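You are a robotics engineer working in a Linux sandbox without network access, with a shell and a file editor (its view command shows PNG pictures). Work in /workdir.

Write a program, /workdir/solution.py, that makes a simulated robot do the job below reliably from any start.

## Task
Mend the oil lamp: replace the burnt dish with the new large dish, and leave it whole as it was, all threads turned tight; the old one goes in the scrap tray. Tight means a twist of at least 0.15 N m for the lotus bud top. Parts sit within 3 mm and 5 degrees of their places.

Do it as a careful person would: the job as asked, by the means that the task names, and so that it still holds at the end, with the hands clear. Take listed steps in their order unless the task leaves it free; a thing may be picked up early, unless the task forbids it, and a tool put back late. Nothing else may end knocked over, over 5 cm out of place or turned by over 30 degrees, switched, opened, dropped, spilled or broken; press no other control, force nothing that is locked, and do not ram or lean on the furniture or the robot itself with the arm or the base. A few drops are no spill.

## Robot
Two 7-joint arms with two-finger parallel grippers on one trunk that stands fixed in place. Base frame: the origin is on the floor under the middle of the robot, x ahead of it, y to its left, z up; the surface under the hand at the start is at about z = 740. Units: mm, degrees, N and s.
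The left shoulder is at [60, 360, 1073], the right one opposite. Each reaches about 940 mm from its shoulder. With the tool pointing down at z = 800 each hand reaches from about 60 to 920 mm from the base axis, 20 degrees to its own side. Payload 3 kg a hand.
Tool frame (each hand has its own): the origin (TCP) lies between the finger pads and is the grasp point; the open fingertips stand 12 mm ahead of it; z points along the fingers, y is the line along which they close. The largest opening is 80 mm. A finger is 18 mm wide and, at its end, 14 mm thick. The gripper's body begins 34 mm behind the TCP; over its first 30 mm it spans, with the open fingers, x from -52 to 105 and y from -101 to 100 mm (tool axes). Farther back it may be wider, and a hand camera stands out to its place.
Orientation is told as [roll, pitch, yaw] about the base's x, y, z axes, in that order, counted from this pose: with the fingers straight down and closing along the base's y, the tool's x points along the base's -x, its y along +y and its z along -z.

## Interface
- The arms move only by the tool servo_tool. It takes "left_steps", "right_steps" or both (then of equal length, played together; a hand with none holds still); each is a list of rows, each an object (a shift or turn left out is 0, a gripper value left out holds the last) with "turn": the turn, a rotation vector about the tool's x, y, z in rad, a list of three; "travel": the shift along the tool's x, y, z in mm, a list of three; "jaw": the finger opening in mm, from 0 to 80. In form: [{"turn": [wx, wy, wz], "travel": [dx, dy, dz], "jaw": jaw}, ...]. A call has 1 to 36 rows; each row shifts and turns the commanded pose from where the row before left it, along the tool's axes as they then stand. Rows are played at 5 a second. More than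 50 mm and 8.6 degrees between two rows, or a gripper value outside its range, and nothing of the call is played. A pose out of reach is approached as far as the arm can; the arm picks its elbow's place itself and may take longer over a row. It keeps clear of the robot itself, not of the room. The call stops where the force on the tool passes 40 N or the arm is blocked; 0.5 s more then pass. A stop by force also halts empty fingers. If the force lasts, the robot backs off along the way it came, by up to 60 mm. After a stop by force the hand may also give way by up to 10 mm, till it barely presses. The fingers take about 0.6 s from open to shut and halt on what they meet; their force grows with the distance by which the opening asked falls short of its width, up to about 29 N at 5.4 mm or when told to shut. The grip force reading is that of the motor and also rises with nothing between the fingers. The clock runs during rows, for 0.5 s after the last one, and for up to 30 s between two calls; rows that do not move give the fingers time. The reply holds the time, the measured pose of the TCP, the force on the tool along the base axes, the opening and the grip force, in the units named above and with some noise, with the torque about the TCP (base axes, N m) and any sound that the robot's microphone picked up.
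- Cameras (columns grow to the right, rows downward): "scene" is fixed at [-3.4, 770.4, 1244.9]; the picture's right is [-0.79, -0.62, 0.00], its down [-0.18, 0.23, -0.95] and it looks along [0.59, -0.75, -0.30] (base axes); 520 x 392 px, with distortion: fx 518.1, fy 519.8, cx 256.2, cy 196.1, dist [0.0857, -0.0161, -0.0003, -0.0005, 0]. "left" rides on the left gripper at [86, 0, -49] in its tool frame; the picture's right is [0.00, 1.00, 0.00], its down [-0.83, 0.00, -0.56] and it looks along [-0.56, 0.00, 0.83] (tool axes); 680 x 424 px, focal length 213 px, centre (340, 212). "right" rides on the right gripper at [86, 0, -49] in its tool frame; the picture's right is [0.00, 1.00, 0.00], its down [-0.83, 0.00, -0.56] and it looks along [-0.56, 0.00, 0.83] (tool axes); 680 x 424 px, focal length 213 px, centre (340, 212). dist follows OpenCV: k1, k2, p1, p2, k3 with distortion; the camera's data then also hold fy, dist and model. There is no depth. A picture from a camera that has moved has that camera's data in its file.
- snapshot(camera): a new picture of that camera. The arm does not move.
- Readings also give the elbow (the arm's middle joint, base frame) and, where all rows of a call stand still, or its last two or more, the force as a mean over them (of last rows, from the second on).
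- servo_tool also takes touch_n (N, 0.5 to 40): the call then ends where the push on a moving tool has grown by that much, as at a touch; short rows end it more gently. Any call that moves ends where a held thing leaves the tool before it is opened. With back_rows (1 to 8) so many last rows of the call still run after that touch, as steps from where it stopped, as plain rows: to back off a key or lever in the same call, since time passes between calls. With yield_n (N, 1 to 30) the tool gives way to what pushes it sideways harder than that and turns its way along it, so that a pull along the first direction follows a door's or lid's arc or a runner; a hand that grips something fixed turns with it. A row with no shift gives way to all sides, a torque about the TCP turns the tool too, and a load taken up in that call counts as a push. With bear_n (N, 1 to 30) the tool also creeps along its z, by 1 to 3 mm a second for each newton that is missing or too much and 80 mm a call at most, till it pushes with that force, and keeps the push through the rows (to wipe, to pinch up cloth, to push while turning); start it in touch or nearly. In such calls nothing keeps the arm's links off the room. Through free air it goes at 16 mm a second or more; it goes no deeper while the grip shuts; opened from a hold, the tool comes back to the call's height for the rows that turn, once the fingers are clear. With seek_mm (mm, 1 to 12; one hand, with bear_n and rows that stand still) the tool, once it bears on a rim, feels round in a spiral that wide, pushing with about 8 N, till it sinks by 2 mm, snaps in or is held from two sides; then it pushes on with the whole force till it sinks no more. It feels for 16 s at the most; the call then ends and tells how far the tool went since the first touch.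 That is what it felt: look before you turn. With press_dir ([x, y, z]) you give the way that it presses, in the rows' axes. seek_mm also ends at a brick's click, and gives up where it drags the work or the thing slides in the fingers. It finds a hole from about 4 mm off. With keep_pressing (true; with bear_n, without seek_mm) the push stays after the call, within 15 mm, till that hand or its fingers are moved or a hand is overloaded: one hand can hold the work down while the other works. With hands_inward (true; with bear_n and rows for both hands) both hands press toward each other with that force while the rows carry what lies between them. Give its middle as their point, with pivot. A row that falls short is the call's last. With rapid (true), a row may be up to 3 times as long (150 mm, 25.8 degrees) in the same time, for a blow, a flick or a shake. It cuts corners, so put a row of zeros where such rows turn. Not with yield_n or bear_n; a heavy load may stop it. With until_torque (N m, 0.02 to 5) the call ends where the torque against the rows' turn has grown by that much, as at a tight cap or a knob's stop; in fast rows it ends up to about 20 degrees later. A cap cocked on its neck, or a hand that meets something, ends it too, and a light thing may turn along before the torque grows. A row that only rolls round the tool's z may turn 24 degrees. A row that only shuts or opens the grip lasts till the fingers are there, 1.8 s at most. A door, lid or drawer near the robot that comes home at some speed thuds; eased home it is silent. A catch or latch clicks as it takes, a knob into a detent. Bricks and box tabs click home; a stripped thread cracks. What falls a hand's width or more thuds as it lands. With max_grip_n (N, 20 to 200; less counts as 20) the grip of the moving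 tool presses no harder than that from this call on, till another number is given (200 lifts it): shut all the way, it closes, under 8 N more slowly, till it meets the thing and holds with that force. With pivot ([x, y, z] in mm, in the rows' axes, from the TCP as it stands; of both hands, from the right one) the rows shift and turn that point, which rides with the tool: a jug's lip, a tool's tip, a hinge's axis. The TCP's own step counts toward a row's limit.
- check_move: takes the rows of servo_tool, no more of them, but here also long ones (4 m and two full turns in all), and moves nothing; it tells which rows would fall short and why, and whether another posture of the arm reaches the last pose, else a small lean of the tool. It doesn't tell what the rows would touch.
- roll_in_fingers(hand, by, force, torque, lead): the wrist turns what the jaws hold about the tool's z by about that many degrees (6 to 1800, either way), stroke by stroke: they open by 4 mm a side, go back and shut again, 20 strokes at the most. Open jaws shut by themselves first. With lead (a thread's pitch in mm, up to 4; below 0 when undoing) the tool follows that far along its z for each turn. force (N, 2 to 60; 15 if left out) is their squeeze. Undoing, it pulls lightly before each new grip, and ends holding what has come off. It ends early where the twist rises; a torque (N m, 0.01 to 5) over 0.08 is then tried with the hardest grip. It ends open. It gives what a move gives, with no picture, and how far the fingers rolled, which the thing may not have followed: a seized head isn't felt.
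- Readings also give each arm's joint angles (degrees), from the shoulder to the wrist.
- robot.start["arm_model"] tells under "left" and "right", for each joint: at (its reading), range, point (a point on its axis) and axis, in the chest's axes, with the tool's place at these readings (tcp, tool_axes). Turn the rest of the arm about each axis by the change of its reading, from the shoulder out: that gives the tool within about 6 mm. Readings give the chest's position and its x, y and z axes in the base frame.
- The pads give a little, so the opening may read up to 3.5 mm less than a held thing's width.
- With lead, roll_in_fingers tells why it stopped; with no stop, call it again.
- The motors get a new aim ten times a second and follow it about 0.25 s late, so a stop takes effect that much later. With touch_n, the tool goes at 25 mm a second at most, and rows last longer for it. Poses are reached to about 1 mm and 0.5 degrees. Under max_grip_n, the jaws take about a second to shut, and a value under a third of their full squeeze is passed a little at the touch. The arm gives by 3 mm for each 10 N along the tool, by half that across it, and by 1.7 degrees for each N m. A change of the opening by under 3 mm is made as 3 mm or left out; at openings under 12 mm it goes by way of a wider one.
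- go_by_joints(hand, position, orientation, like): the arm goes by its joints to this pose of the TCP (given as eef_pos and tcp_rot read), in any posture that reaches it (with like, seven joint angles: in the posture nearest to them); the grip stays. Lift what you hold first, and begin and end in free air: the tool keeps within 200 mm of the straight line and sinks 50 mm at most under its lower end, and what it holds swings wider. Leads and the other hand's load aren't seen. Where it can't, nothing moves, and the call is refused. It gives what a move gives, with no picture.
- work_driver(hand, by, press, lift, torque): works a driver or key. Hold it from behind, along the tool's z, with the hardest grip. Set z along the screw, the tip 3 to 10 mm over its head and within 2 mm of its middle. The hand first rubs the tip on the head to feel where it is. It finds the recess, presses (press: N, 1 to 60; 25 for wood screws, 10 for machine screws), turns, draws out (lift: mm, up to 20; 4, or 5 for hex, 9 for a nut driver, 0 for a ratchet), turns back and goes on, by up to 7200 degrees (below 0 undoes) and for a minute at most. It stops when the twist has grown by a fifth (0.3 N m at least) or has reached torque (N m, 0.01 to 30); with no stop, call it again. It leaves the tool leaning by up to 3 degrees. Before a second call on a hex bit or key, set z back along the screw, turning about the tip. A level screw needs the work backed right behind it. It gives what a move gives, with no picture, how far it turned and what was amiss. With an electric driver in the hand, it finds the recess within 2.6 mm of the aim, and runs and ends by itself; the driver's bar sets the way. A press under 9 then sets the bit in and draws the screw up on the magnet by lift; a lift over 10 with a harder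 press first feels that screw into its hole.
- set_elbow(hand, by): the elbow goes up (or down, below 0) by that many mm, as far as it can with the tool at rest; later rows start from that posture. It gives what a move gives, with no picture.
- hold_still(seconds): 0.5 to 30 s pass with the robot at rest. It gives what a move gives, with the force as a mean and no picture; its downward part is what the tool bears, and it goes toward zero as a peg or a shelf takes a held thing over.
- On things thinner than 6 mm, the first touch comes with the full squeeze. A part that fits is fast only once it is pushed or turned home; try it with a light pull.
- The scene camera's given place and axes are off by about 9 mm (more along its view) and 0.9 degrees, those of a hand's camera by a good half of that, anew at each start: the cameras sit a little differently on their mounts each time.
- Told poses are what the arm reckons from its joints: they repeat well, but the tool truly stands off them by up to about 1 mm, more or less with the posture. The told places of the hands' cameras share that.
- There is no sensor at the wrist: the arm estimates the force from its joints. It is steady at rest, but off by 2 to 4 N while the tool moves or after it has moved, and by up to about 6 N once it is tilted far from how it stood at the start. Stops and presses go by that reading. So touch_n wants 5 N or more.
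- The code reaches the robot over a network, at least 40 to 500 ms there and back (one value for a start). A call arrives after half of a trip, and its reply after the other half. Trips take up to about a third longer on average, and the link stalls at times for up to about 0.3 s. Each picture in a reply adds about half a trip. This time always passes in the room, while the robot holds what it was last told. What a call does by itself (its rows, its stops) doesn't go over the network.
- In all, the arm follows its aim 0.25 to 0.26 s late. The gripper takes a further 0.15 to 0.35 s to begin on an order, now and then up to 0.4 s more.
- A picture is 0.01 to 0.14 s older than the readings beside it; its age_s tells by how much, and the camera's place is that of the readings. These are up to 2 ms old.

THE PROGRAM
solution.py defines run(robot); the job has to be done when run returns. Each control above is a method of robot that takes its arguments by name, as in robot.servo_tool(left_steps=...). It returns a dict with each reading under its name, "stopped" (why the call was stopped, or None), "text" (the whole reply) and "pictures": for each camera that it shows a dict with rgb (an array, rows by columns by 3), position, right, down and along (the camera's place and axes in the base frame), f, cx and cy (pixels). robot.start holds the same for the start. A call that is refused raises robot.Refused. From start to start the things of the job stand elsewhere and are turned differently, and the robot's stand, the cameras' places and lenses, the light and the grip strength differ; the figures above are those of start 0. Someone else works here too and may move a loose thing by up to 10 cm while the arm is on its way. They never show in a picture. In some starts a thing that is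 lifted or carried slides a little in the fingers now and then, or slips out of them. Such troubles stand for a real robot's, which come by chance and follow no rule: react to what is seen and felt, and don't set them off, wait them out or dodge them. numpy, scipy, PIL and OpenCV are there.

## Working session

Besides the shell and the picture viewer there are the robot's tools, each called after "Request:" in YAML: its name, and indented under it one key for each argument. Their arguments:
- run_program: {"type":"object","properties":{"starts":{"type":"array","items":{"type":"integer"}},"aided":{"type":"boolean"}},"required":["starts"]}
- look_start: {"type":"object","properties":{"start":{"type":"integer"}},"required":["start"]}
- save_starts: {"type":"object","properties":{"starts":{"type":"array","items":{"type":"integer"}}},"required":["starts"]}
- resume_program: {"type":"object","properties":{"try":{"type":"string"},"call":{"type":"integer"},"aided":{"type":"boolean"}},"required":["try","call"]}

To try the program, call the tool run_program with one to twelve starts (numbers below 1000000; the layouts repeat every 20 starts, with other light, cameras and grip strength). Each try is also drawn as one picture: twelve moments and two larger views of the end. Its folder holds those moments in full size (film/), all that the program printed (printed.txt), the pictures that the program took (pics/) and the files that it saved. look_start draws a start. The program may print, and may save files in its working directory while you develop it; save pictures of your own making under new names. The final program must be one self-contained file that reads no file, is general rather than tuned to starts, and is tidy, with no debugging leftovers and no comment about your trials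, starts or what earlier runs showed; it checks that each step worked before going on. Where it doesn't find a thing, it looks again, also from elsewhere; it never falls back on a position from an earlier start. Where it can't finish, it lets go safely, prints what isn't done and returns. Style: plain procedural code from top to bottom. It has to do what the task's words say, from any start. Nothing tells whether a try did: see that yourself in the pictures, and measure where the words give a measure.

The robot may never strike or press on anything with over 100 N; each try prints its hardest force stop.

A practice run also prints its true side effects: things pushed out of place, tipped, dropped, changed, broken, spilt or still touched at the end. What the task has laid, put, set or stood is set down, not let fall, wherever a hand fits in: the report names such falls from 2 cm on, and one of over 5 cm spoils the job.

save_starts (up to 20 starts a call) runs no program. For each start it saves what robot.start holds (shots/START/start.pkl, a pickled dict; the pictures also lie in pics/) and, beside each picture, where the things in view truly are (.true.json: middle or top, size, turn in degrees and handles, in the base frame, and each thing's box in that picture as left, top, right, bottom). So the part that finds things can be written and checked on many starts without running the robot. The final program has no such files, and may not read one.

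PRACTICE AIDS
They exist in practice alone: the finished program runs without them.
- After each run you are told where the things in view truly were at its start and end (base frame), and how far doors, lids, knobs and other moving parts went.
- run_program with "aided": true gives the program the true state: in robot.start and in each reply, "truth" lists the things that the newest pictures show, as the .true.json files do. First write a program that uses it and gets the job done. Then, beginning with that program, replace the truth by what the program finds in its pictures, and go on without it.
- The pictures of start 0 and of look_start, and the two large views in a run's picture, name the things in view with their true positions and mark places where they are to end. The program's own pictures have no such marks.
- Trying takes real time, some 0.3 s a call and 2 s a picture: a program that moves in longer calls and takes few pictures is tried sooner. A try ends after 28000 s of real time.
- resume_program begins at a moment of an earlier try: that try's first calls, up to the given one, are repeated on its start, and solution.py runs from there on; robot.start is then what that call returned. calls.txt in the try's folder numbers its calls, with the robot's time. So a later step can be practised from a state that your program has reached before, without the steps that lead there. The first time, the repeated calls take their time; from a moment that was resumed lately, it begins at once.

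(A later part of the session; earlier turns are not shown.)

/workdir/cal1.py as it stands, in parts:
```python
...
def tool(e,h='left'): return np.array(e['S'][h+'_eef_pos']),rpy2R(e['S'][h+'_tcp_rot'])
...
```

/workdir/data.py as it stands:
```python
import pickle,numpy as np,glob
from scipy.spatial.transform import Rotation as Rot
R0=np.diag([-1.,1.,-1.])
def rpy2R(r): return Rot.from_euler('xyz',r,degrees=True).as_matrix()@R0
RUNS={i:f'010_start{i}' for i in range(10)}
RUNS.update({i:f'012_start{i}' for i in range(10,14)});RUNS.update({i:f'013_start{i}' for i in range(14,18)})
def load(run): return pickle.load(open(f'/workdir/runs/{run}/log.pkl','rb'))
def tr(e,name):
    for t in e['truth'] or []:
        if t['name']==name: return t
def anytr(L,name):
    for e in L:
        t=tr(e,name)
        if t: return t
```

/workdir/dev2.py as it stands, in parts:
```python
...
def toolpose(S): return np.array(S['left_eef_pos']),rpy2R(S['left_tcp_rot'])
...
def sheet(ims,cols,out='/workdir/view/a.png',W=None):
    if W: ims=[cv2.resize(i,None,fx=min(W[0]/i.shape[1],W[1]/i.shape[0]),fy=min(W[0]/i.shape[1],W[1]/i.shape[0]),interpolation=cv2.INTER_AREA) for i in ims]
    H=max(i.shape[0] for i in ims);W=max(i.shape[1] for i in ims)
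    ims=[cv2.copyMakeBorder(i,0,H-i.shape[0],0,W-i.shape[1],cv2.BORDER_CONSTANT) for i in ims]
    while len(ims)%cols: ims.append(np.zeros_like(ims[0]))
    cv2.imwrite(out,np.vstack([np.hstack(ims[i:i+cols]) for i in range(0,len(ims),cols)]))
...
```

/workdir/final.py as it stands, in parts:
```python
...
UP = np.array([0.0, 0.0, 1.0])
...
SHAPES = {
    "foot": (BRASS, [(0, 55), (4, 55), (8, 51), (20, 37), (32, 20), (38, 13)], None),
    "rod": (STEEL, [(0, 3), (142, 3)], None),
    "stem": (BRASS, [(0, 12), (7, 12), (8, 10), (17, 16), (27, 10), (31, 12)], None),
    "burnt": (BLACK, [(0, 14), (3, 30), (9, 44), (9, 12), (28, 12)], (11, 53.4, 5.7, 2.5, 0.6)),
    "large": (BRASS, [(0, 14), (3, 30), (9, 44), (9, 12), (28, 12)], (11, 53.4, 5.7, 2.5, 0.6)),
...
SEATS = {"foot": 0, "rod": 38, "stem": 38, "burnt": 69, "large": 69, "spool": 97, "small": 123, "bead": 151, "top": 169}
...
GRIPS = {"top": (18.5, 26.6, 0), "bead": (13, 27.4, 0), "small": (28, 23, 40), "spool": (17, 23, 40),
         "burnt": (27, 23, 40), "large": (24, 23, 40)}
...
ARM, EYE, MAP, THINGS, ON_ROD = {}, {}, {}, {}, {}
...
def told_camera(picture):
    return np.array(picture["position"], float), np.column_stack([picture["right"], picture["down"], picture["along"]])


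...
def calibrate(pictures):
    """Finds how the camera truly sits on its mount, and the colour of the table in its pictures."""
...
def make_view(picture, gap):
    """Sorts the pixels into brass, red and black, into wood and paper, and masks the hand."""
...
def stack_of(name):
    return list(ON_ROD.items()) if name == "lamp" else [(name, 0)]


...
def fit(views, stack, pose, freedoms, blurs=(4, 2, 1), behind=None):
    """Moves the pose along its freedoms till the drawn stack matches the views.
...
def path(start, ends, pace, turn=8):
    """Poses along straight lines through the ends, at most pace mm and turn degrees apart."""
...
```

```bash
cd /workdir; for s in 12 16 17 11; do echo "== $s"; grep -v "locate\|choose\|File\|~~\|^ *if\|^ *move\|^ *raise\|^ *try" runs/015_start$s/out.txt | cut -c1-260; done
```

```text
== 12
  27.5 view 250 8 [-0.15  0.28  0.  ] 0.57 [591.9, -34.3, 927.4] [591.8 -34.3 927.4]
  27.5 view 250 3 [-0.17  0.33  0.  ] 0.43 [591.9, -34.3, 927.4] [591.8 -34.3 927.4]
  29.8 view 130 8 [ 1.32 -0.81  0.  ] 0.56 [592.2, -34.4, 927.7] [591.8 -34.3 927.4]
  29.8 view 130 3 [ 1.34 -1.28  0.  ] 0.47 [592.2, -34.4, 927.7] [591.8 -34.3 927.4]
  32.1 view 10 8 [-0.59 -0.86  0.  ] 0.6 [591.8, -34.6, 927.6] [591.8 -34.3 927.4]
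  32.1 view 10 3 [-0.95 -0.8   0.  ] 0.5 [591.8, -34.6, 927.6] [591.8 -34.3 927.4]
  32.1 centre [591.81 -34.65 740.  ] [592.0, -35.0, 830.0]
  38.8 closed (-0.07, [0.1, 0.8, 1.9], [0.5, -0.2, -0.7])
  41.4 at 70 (-0.09, [-0.5, 0.4, 1.0], [0.5, 0.1, -0.5])
  43.8 at 130 (-0.09, [0.2, 0.1, 1.4], [0.2, 0.2, -0.3])
  46.2 at 190 (-0.04, [0.4, 0.7, 1.0], [-0.1, 0.2, -0.2])
  52.1 undone T 0.02 0.02 rel (-180, 83.0, [592.0, -35.0]) grip (25.1, 26.7) ([0.3, 0.8, 1.2], [-0.1, 0.2, -0.2]) ([0.2, 0.5, 1.2], [0.0, 0.0, 0.0]) ([0.5, 0.5, 1.2], [0.0, 0.0, 0.1])
  63.4 free (0, 0) 0 T -0.01 -0.04 rel (-135, 83.0, [592.0, -35.0]) grip (25.2, 26.7) ([-1.3, 3.3, 0.7], [0.1, 0.4, -0.5]) ([0.5, 0.6, 0.8], [0.0, 0.0, 0.0]) ([0.4, 0.4, 0.5], [-0.1, 0.0, 0.0])
  74.9 free (1, 0) 0 T 0.01 -0.02 rel (-90, 83.0, [592.0, -35.0]) grip (24.7, 26.5) ([-2.0, -1.9, 1.1], [-0.1, -1.1, -0.5]) ([-0.4, 0.8, 1.3], [0.0, 0.0, 0.0]) ([-0.2, 0.9, 1.4], [0.0, 0.0, 0.0])
  87.4 free (0, -1) 2 T 0.02 0.01 rel (-45, 83.0, [592.0, -35.0]) grip (24.4, 26.5) ([-2.4, 6.3, 4.5], [0.3, 0.8, 1.8]) ([0.0, 0.6, 0.1], [0.0, 0.1, 0.0]) ([-0.3, 0.9, 0.4], [0.0, 0.1, 0.0])
 103.5 p0 T 0.24 0.22 rel (56, 75.0, [592.0, -35.0]) grip (24.9, 26.7) ([1.0, 2.4, 1.4], [0.4, 0.0, -0.6]) ([0.8, 2.7, 1.5], [0.0, 0.0, 0.0]) ([2.4, 1.3, 0.4], [-0.1, 0.0, 0.0])
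 128.1 p2 T 0.18 0.08 rel (57, 75.0, [592.0, -35.0]) grip (24.7, 26.8) ([-0.1, 0.5, 3.6], [0.3, 0.2, 1.1]) ([0.1, 0.8, 1.1], [0.0, 0.0, 0.0]) ([0.1, 0.6, 0.9], [-0.1, -0.1, 0.0])
 151.8 lead T 0.16 0.12 rel (58, 74.0, [592.0, -35.0]) grip (25.0, 26.8) ([-1.7, 1.2, 8.4], [0.3, -0.4, 4.1]) ([0.4, 0.3, 1.3], [-0.1, 0.0, 0.0]) ([0.2, 0.0, 1.2], [0.0, 0.1, 0.0])
 175.0 wedge T 0.12 0.04 rel (48, 74.0, [592.0, -35.0]) grip (25.5, 25.9) ([-5.2, 0.9, 16.7], [-0.1, -2.2, 8.8]) ([-0.7, 1.2, 0.5], [0.1, -0.1, 0.1]) ([-0.9, 1.1, -0.2], [0.1, -0.1, 0.1])
 189.8 Traceback (most recent call last):
<run_path>.Mishap: the hand fell short

== 16
  27.7 view 250 8 [-0.25 -0.14  0.  ] 0.55 [406.4, 47.3, 927.1] [405.7  47.  927.4]
  27.7 view 250 3 [-0.41 -0.09  0.  ] 0.39 [406.4, 47.3, 927.1] [405.7  47.  927.4]
  30.1 view 130 8 [1.12 0.64 0.  ] 0.62 [406.2, 46.9, 927.5] [405.7  47.  927.4]
  30.1 view 130 3 [1.01 0.57 0.  ] 0.48 [406.2, 46.9, 927.5] [405.7  47.  927.4]
  32.6 view 10 8 [ 1.55 -0.65  0.  ] 0.58 [405.7, 46.6, 927.0] [405.7  47.  927.4]
  32.6 view 10 3 [ 1.32 -0.6   0.  ] 0.45 [405.7, 46.6, 927.0] [405.7  47.  927.4]
  32.6 centre [406.39  47.47 740.  ] [406.0, 47.0, 830.0]
  39.8 closed (-0.17, [-0.2, -0.7, 1.0], [-0.1, -0.6, -0.2])
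  42.2 at 70 (0.12, [0.9, 0.5, 1.4], [0.0, 0.2, 0.0])
  44.7 at 130 (-0.11, [-1.6, 3.0, 0.9], [-0.5, 0.5, 0.2])
  47.1 at 190 (0.08, [-2.0, 3.4, 1.3], [-1.0, 0.3, 0.3])
  53.1 undone T 0.08 0.09 rel (179, 146.0, [406.0, 47.0]) grip (25.9, 26.6) ([-1.8, 3.4, 1.4], [-0.9, 0.3, 0.3]) ([-0.2, 0.8, 0.5], [0.0, 0.0, 0.0]) ([1.9, 0.9, 0.9], [0.7, 0.2, 0.2])
  64.9 free (0, 0) 0 T -0.13 -0.15 rel (-135, 146.0, [406.0, 47.0]) grip (26.4, 26.6) ([0.5, -2.3, 0.5], [0.1, -0.9, -0.1]) ([-0.1, -0.9, 0.5], [0.1, 0.0, 0.0]) ([1.4, 1.2, 0.8], [1.0, 0.4, 0.0])
  77.4 free (1, 0) 0 T -0.02 -0.01 rel (-91, 146.0, [406.0, 48.0]) grip (26.1, 26.6) ([-1.2, -4.6, 0.8], [-0.3, -1.5, 0.3]) ([-3.3, -1.9, 2.8], [-0.1, -0.4, -0.2]) ([1.1, 0.7, 1.0], [-0.1, -0.4, -0.1])
  90.5 free (0, -1) 2 T -0.01 -0.02 rel (-46, 146.0, [406.0, 47.0]) grip (25.6, 26.6) ([0.8, 1.6, 5.5], [-0.1, 0.2, 1.4]) ([1.8, -0.3, 0.8], [0.0, 0.0, 0.0]) ([1.9, -0.5, 0.8], [0.0, 0.0, 0.0])
 106.2 p0 T 0.15 0.09 rel (55, 134.0, [408.0, 49.0]) grip (26.8, 26.6) ([0.3, 1.2, -0.2], [0.1, 0.6, -0.5]) ([-2.2, 0.0, -0.1], [0.0, 0.0, 0.0]) ([0.0, 0.7, -0.6], [0.9, 0.3, 0.0])
 130.8 p2 T 0.2 0.03 rel (55, 132.0, [408.0, 48.0]) grip (25.9, 26.6) ([-0.2, 2.2, 3.4], [0.9, 0.2, 0.8]) ([-0.2, 1.6, 0.4], [0.0, 0.0, 0.0]) ([-0.3, 1.6, 0.4], [0.0, 0.0, 0.0])
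 155.3 lead T 0.14 0.1 rel (55, 131.0, [408.0, 48.0]) grip (26.2, 26.6) ([3.1, 1.0, 7.4], [1.4, -0.5, 2.5]) ([-1.7, 0.1, 1.8], [0.0, 0.0, -0.1]) ([0.5, 0.6, 1.1], [1.0, 0.5, 0.3])
 179.5 wedge T 0.09 0.04 rel (46, 132.0, [408.0, 48.0]) grip (26.1, 26.3) ([-5.3, -0.2, 19.3], [0.6, -1.8, 8.3]) ([-2.6, -0.3, 0.7], [0.0, 0.0, 0.2]) ([-0.2, -0.2, -0.3], [0.9, 0.2, 0.2])
 194.5 Traceback (most recent call last):
<run_path>.Mishap: the hand fell short

== 17
  32.3 view 250 8 [-0.2 -0.   0. ] 0.6 [525.2, 232.0, 927.4] [525.3 232.1 927.4]
  32.3 view 250 3 [-0.06  0.21  0.  ] 0.48 [525.2, 232.0, 927.4] [525.3 232.1 927.4]
  35.3 view 130 8 [-0.11 -1.69  0.  ] 0.53 [525.4, 232.0, 927.2] [525.3 232.1 927.4]
  35.3 view 130 3 [ 0.02 -2.02  0.  ] 0.42 [525.4, 232.0, 927.2] [525.3 232.1 927.4]
  38.4 view 10 8 [-1.67 -0.6   0.  ] 0.54 [525.1, 232.4, 926.9] [525.3 232.1 927.4]
  38.4 view 10 3 [-2.12 -0.52  0.  ] 0.44 [525.1, 232.4, 926.9] [525.3 232.1 927.4]
  38.4 centre [524.99 231.76 740.  ] [525.0, 231.0, 830.0]
  48.1 closed (0.21, [-0.5, -0.3, -0.1], [0.3, -0.1, -0.3])
  51.1 at 70 (0.32, [0.4, 0.1, 0.1], [0.5, -0.2, -0.1])
  54.1 at 130 (0.27, [1.2, -2.5, -1.1], [0.9, -0.2, 0.1])
  57.2 at 190 (0.04, [2.8, -1.0, 1.1], [0.9, 0.1, 0.4])
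  64.5 undone T 0.0 -0.02 rel (-180, 139.0, [525.0, 231.0]) grip (44.5, 26.4) ([2.3, -1.0, 1.0], [0.9, 0.1, 0.4]) ([-0.6, 0.2, 1.3], [0.0, 0.0, 0.0]) ([-0.7, 0.3, 1.0], [0.0, 0.1, 0.0])
  79.4 free (0, 0) 0 T -0.01 0.0 rel (-135, 139.0, [525.0, 231.0]) grip (44.9, 26.7) ([-0.6, -1.1, -1.2], [0.4, 0.3, 0.2]) ([-0.7, -1.0, -1.2], [0.0, 0.0, 0.0]) ([-0.7, -1.1, -1.1], [0.0, 0.0, 0.0])
  94.5 free (1, 0) 0 T -0.01 0.0 rel (-90, 139.0, [525.0, 231.0]) grip (44.7, 26.7) ([-1.5, -0.8, 1.4], [0.0, -0.3, -0.7]) ([-1.5, -0.7, 1.4], [0.0, 0.0, 0.1]) ([-1.2, -0.3, 1.1], [0.0, 0.0, 0.0])
 111.5 free (0, -1) 2 T -0.01 -0.01 rel (-45, 139.0, [525.0, 231.0]) grip (44.9, 26.7) ([-0.9, 3.5, 7.1], [0.2, 1.2, 1.7]) ([-0.5, 0.4, 2.5], [0.0, 0.0, 0.1]) ([-0.3, 0.2, 2.5], [0.0, 0.0, 0.1])
 130.1 p0 T 0.07 0.01 rel (62, 115.0, [524.0, 231.0]) grip (45.2, 26.4) ([-4.8, 0.9, 0.1], [-0.4, 0.3, -0.7]) ([-2.5, 0.5, 0.3], [0.0, 0.0, 0.0]) ([-2.2, 0.4, 0.2], [0.0, 0.0, 0.0])
 160.8 p2 T 0.19 0.11 rel (65, 100.0, [525.0, 232.0]) grip (45.5, 26.4) ([1.0, 1.4, 2.6], [0.3, 0.6, 1.2]) ([0.3, -1.1, 0.0], [0.0, 0.0, 0.0]) ([0.2, -1.0, 0.0], [0.0, 0.1, 0.0])
 191.6 lead T 0.26 0.16 rel (69, 91.0, [526.0, 231.0]) grip (45.2, 26.4) ([0.0, 1.9, 9.6], [1.4, -0.4, 4.2]) ([-0.4, 0.5, 1.6], [0.0, 0.0, 0.0]) ([0.0, 2.2, 3.3], [0.0, 0.0, 0.0])
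 212.4   STOP stopped in row 8 (left hand): the force on the tool passed its limit at 42 N (the readings are from after the stop); the commanded pose is now the measured one
 223.3 wedge T -0.05 -0.03 rel (40, 93.0, [526.0, 231.0]) grip (31.5, 0.0) ([3.1, -1.3, 10.4], [-0.1, 0.1, 0.0]) ([3.2, -0.8, 9.9], [-0.1, 0.0, 0.0]) ([0.0, -0.9, -0.3], [-0.1, 0.3, 0.0])
 254.4 wedge2 T 0.31 0.2 rel (54, 94.0, [524.0, 231.0]) grip (44.7, 26.4) ([-0.3, 0.7, 13.0], [-0.8, 0.1, 0.4]) ([1.6, 1.0, 11.5], [0.0, 0.0, 0.0]) ([-1.2, 1.1, 2.2], [0.0, 0.0, 0.0])
== 11
  27.9 view 250 8 [0.22 0.22 0.  ] 0.59 [485.4, 87.7, 928.0] [485.2  87.6 927.6]
  27.9 view 250 3 [0.1  0.11 0.  ] 0.44 [485.4, 87.7, 928.0] [485.2  87.6 927.6]
  30.3 view 130 8 [0.25 1.26 0.  ] 0.58 [485.8, 87.4, 927.8] [485.2  87.6 927.6]
  30.3 view 130 3 [0.29 1.02 0.  ] 0.43 [485.8, 87.4, 927.8] [485.2  87.6 927.6]
  32.8 view 10 8 [1.29 0.62 0.  ] 0.54 [485.4, 87.8, 927.6] [485.2  87.6 927.6]
  32.8 view 10 3 [1.06 0.57 0.  ] 0.43 [485.4, 87.8, 927.6] [485.2  87.6 927.6]
  32.8 centre [485.84  88.22 740.  ] [486.0, 89.0, 830.0]
  40.4 closed (0.0, [-0.2, -1.5, 0.4], [0.8, -0.3, 0.1])
  43.0 at 70 (-0.14, [-1.5, 1.5, -0.6], [0.3, 1.0, 0.4])
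  45.5 at 130 (0.0, [-2.5, 2.9, 4.1], [-0.5, 1.1, 0.5])
  48.1 at 190 (-0.08, [-7.0, 1.9, 4.9], [-0.9, 0.3, 0.7])
  54.1 undone T 0.01 -0.04 rel (179, 159.0, [486.0, 89.0]) grip (42.5, 26.6) ([-6.9, 1.8, 4.9], [-0.8, 0.3, 0.7]) ([-4.1, 0.2, 1.4], [-0.4, 0.1, -0.1]) ([-0.2, 0.7, 1.0], [0.3, 0.7, -0.1])
  66.2 free (0, 0) 0 T 0.01 -0.01 rel (-136, 159.0, [486.0, 89.0]) grip (42.4, 26.3) ([-3.0, -1.3, 1.4], [-0.0, -0.2, -0.3]) ([-0.2, -0.8, 0.9], [0.0, 0.0, 0.0]) ([-0.1, -0.6, 1.0], [0.0, 0.0, 0.0])
  78.0 free (1, 0) 0 T -0.01 -0.03 rel (-91, 159.0, [486.0, 89.0]) grip (41.7, 26.3) ([-2.6, -6.1, 0.7], [-0.3, -1.3, 0.4]) ([-0.4, -2.0, 0.4], [0.0, -0.1, 0.0]) ([-0.2, -1.4, 0.4], [0.0, -0.1, 0.0])
  91.6 free (0, -1) 2 T -0.02 -0.03 rel (-45, 159.0, [486.0, 89.0]) grip (41.5, 26.3) ([-2.5, 0.0, 3.7], [0.4, 0.3, 1.9]) ([-3.6, -1.3, -0.1], [0.0, 0.0, 0.0]) ([-0.3, -1.3, -0.5], [1.1, 0.1, -0.1])
 106.7 p0 T 0.05 0.02 rel (55, 136.0, [488.0, 91.0]) grip (42.1, 26.3) ([1.7, -0.9, 0.2], [0.7, 0.6, -0.9]) ([-0.7, -0.9, 0.1], [0.0, 0.0, 0.0]) ([-0.8, -1.1, 0.1], [0.0, 0.0, 0.0])
 131.8 p2 T 0.21 0.13 rel (63, 113.0, [487.0, 87.0]) grip (41.6, 26.6) ([1.2, -3.9, 3.8], [0.9, -0.7, 1.1]) ([0.8, -1.3, 1.8], [0.0, 0.0, 0.0]) ([0.4, -0.8, 1.7], [0.9, 0.2, 0.0])
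 156.9 lead T 0.23 0.17 rel (68, 105.0, [487.0, 89.0]) grip (41.7, 26.6) ([-3.5, -0.4, 13.7], [1.1, -0.3, 5.5]) ([-0.8, -0.7, 0.7], [0.0, 0.0, 0.0]) ([-0.4, 0.1, 1.3], [0.3, -0.1, -0.1])
 169.9   STOP stopped in row 1 (left hand): the force on the tool passed its limit at 45 N (the readings are from after the stop); the commanded pose is now the measured one
 172.7 Traceback (most recent call last):
<run_path>.Mishap: the hand fell short
```

```bash
cd /workdir && cat runs/014_start12/pics/074_left.json 2>/dev/null | head -c 700; ls runs/014_start12/pics | grep png | tr '\n' ' ' | head -c 1500; echo; grep -n snapshot runs/014_start12/calls.txt | head -30 | tr '\n' ';'; cat dev2.py | head -30; pip list 2>/dev/null | head -30
```

```text
000_left.png 000_right.png 000_scene.png 004_left.png 006_left.png 009_left.png 011_left.png 013_left.png 017_left.png 020_left.png 022_left.png 032_left.png 039_left.png 045_left.png 052_left.png 058_left.png 065_left.png 071_left.png 078_left.png 087_left.png 091_left.png 098_left.png 102_left.png 104_left.png 110_left.png 113_left.png 120_left.png 123_left.png 126_left.png 131_left.png 138_left.png 141_left.png 144_left.png 149_left.png 156_left.png 159_left.png 162_left.png 167_left.png 174_left.png 178_left.png 180_left.png 186_left.png 193_left.png 196_left.png 198_left.png 203_left.png 214_left.png 216_left.png 220_left.png 227_left.png 230_left.png 232_left.png 236_left.png 240_left.png 253_left.png 255_left.png 259_left.png 262_left.png 271_left.png 281_left.png 291_left.png 300_left.png 310_left.png 319_left.png 329_left.png 339_left.png 348_left.png 358_left.png 366_left.png 369_left.png 372_left.png 374_left.png 376_left.png 379_left.png 383_left.png 385_left.png 387_left.png 390_left.png 392_left.png 394_left.png 398_left.png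 401_left.png 403_left.png 405_left.png 413_left.png 417_left.png 420_left.png 422_left.png 424_left.png 427_left.png 430_left.png 433_left.png 435_left.png 438_left.png 441_left.png 443_left.png 445_left.png 449_left.png 452_left.png 454_left.png 456_left.png 459_left.png 462_left.png 464_left.png 467_left.png 470_left.png 472_left.png 474_left.png 482_left.png 488_left.png 493_left.png 498_left.png 503_left.png 507_left.png 510_left.png 512
3:3 6.4 s snapshot;5:5 9.1 s snapshot;7:7 11.6 s snapshot;9:9 14.2 s snapshot;11:11 16.1 s snapshot;14:14 23.7 s snapshot;16:16 26.1 s snapshot;18:18 29.2 s snapshot;26:26 41.5 s snapshot;31:31 50.9 s snapshot;36:36 60.7 s snapshot;41:41 70.4 s snapshot;46:46 80.2 s snapshot;51:51 90.5 s snapshot;56:56 100.3 s snapshot;61:61 109.9 s snapshot;69:69 121.2 s snapshot;72:72 124.6 s snapshot;78:78 132.7 s snapshot;81:81 135.8 s snapshot;83:83 138.2 s snapshot;88:88 144.3 s snapshot;91:91 147.6 s snapshot;97:97 155.4 s snapshot;100:100 158.9 s snapshot;102:102 161.5 s snapshot;107:107 167.9 s snapshot;113:113 176.0 s snapshot;116:116 179.1 s snapshot;118:118 182.3 s snapshot;from data import *
import cv2,sys,time
exec(open('/workdir/src/a_vision.py').read())
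def toolpose(S): return np.array(S['left_eef_pos']),rpy2R(S['left_tcp_rot'])
def setup(L):
    V=[e for e in L if e['cam']=='left' and e['tag'] in('start','survey')][:6]
    p,R=toolpose(V[0]['S']);c,C=told_camera(V[0]['pic'])
    for d in (THINGS,ON_ROD,MAP,EYE): d.clear()
    EYE['mount']=(R.T@(c-p),R.T@C)
    calibrate([e['pic'] for e in V])
    ON_ROD.update({n:h for n,h in SEATS.items() if n!='large'})
    return [make_view(e['pic'],80) for e in V]
def sheet(ims,cols,out='/workdir/view/a.png',W=None):
    if W: ims=[cv2.resize(i,None,fx=min(W[0]/i.shape[1],W[1]/i.shape[0]),fy=min(W[0]/i.shape[1],W[1]/i.shape[0]),interpolation=cv2.INTER_AREA) for i in ims]
    H=max(i.shape[0] for i in ims);W=max(i.shape[1] for i in ims)
    ims=[cv2.copyMakeBorder(i,0,H-i.shape[0],0,W-i.shape[1],cv2.BORDER_CONSTANT) for i in ims]
    while len(ims)%cols: ims.append(np.zeros_like(ims[0]))
    cv2.imwrite(out,np.vstack([np.hstack(ims[i:i+cols]) for i in range(0,len(ims),cols)]))
def mapimg():
    im=np.dstack([np.clip((MAP['wall']-700)*.8,0,255),MAP['table']*90+np.minimum(MAP['room'],80)*2,MAP['table']*90]).astype(np.uint8)
    for n,(p,_) in THINGS.items():
        c=((p[:2]-GRID[0,0])/CELL).astype(int);cv2.circle(im,(int(c[1]),int(c[0])),int(RADIUS.get(n,62)/CELL),(0,0,255),1)
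    return np.ascontiguousarray(im[::-1,::-1])
```

```bash
cd /workdir && cat runs/014_start12/pics/071_left.json; python - <<'E'
import cv2,numpy as np
from dev2 import sheet
ims=[]
for n in (71,91,113,131,149,167,186,203,220,240,259,262):
    im=cv2.imread(f'runs/014_start12/pics/{n:03d}_left.png')[170:400,190:490]
    im=cv2.resize(im,None,fx=1.3,fy=1.3,interpolation=cv2.INTER_CUBIC);cv2.putText(im,str(n),(3,14),0,.5,(0,255,255));ims.append(im)
sheet(ims,4)
E
```

```text
{"position": [668.6, -72.7, 980.2], "right": [-0.427, -0.9042, 0.001], "down": [-0.747, 0.3534, 0.5632], "along": [-0.5096, 0.2397, -0.8264], "f": 212.9, "cx": 340.0, "cy": 212.0, "age_s": 0.092}
```

View /workdir/view/a.png

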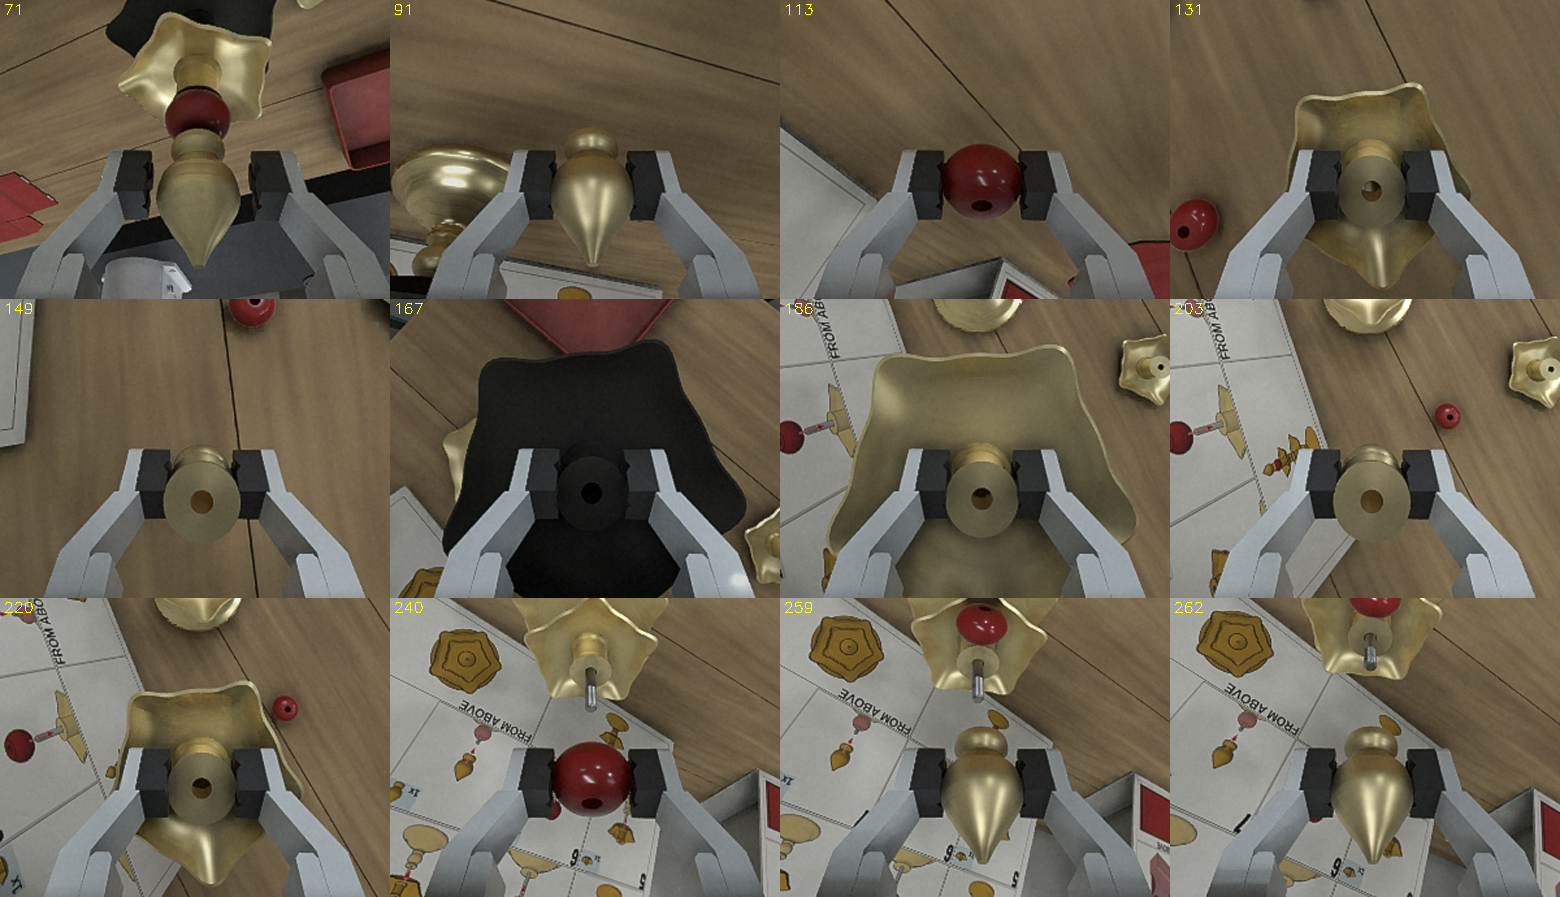

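```bash
cd /workdir && cat > dev3.py <<'E'
import glob,json,pickle,os,re
from dev2 import *
def pics(run):
    out=[]
    for f in sorted(glob.glob(f'/workdir/runs/{run}/pics/*_left.png'),key=lambda f:int(os.path.basename(f).split('_')[0])):
        d=json.load(open(f[:-4]+'.json'));d['file']=f;out.append(d)
    return out
def full(p): return dict(p,rgb=cv2.imread(p['file'])[:,:,::-1].copy())
def setup3(run):
    P=pics(run)
    for d in (THINGS,ON_ROD,MAP,EYE): d.clear()
    x=np.array([0,1.,0]);al=np.array([-0.5592,0,0.829]);EYE['mount']=(np.array([86.,0,-49]),np.column_stack([x,np.cross(al,x),al]))
    L=load(RUNS[0]);e=[e for e in L if e['cam']=='left'][0];p,R=toolpose(e['S']);c,C=told_camera(e['pic']);EYE['mount']=(R.T@(c-p),R.T@C)
    calibrate([full(p) for p in P[:6]])
    ON_ROD.update({n:h for n,h in SEATS.items() if n!='large'})
    return P
def clock_of(run): return [float(l.split()[1]) for l in open(f'/workdir/runs/{run}/calls.txt') if 'snapshot' in l]
E
cat > t9.py <<'E'
from dev3 import *
for run in ('014_start12','014_start0','014_start3','014_start16'):
    P=setup3(run);T=clock_of(run);lines=open(f'runs/{run}/out.txt').read().split('\n')
    name=None
    for l in lines:
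        if ' took ' in l: name=l.split()[2];first=True
        if '  hold ' in l and first:
            first=False
            t=float(l.split()[0]);k=int(np.argmin(np.abs(np.array(T)-t)));g=float(l.split()[-1])
            v=make_view(full(P[k+1]),g);tool=v['tool'];x,y,z=tool[1].T
            lean=GRIPS[name][2];up=tool[1]@np.array([np.sin(np.radians(lean)),0,-np.cos(np.radians(lean))])
            ax=Rot.align_vectors([up],[UP])[0].as_matrix()
            base=tool[0]-up*GRIPS[name][0]
            if SHAPES[name][2]: continue
            ray=tool[0]-v['at'];across=np.cross(y,ray);across/=np.linalg.norm(across)
            res=[]
            for off in (0,5):
              for fr in ('1','2'):
                F=[np.r_[up if lean==0 else across,0,0,0]]
                if fr=='2':
                    if name=='bead': continue
                    F.append(2*np.r_[np.cross(np.radians(y),base-tool[0]),y])
                pose,sc=fit([v],stack_of(name),(base+off*F[0][:3],ax),np.array(F),(8,4,2))
                rot=Rot.from_matrix(pose[1]@ax.T).as_rotvec(degrees=True)@y
                mid=pose[0]+pose[1][:,2]*GRIPS[name][0]-tool[0]
                res.append(f"{fr}: {mid@F[0][:3]:5.1f}mm {rot:5.1f}deg s{sc:.2f}")
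            print(run[4:],name,' | '.join(res))
E
python t9.py
```

```text
start12 top 1:   0.5mm   0.0deg s0.70 | 2:   0.4mm   4.3deg s0.68 | 1:   0.5mm   0.0deg s0.70 | 2:   0.4mm   4.3deg s0.68
start12 bead 1:  -0.9mm   0.0deg s0.73 | 1:  -0.9mm   0.0deg s0.73
start12 spool 1:   0.1mm   0.0deg s0.75 | 2:   0.1mm  -1.8deg s0.76 | 1:   0.1mm   0.0deg s0.75 | 2:   0.1mm  -1.8deg s0.76
start12 spool 1:   0.2mm   0.0deg s0.82 | 2:   0.3mm  -1.2deg s0.83 | 1:   0.2mm   0.0deg s0.82 | 2:   0.3mm  -1.4deg s0.83
start12 bead 1:  -1.1mm   0.0deg s0.72 | 1:  -1.1mm   0.0deg s0.72
start12 top 1:   0.6mm   0.0deg s0.79 | 2:   0.9mm  32.1deg s0.63 | 1:   0.6mm   0.0deg s0.79 | 2:   0.9mm  33.3deg s0.63
start0 top 1:   0.2mm   0.0deg s0.68 | 2:   0.2mm   0.8deg s0.67 | 1:   0.2mm   0.0deg s0.68 | 2:   0.2mm   1.2deg s0.67
start3 top 1:   2.1mm   0.0deg s0.76 | 2:   2.1mm  -2.7deg s0.78 | 1:   2.1mm   0.0deg s0.76 | 2:   2.1mm  -2.8deg s0.78
start16 top 1:   1.2mm   0.0deg s0.79 | 2:   1.1mm  -2.5deg s0.81 | 1:   1.1mm   0.0deg s0.79 | 2:   1.1mm  -2.2deg s0.81
start16 bead 1:  -1.6mm   0.0deg s0.72 | 1:  -1.6mm   0.0deg s0.72
start16 spool 1:  -0.1mm   0.0deg s0.71 | 2:  -0.1mm  -1.9deg s0.72 | 1:  -0.1mm   0.0deg s0.71 | 2:  -0.1mm  -1.9deg s0.72
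```

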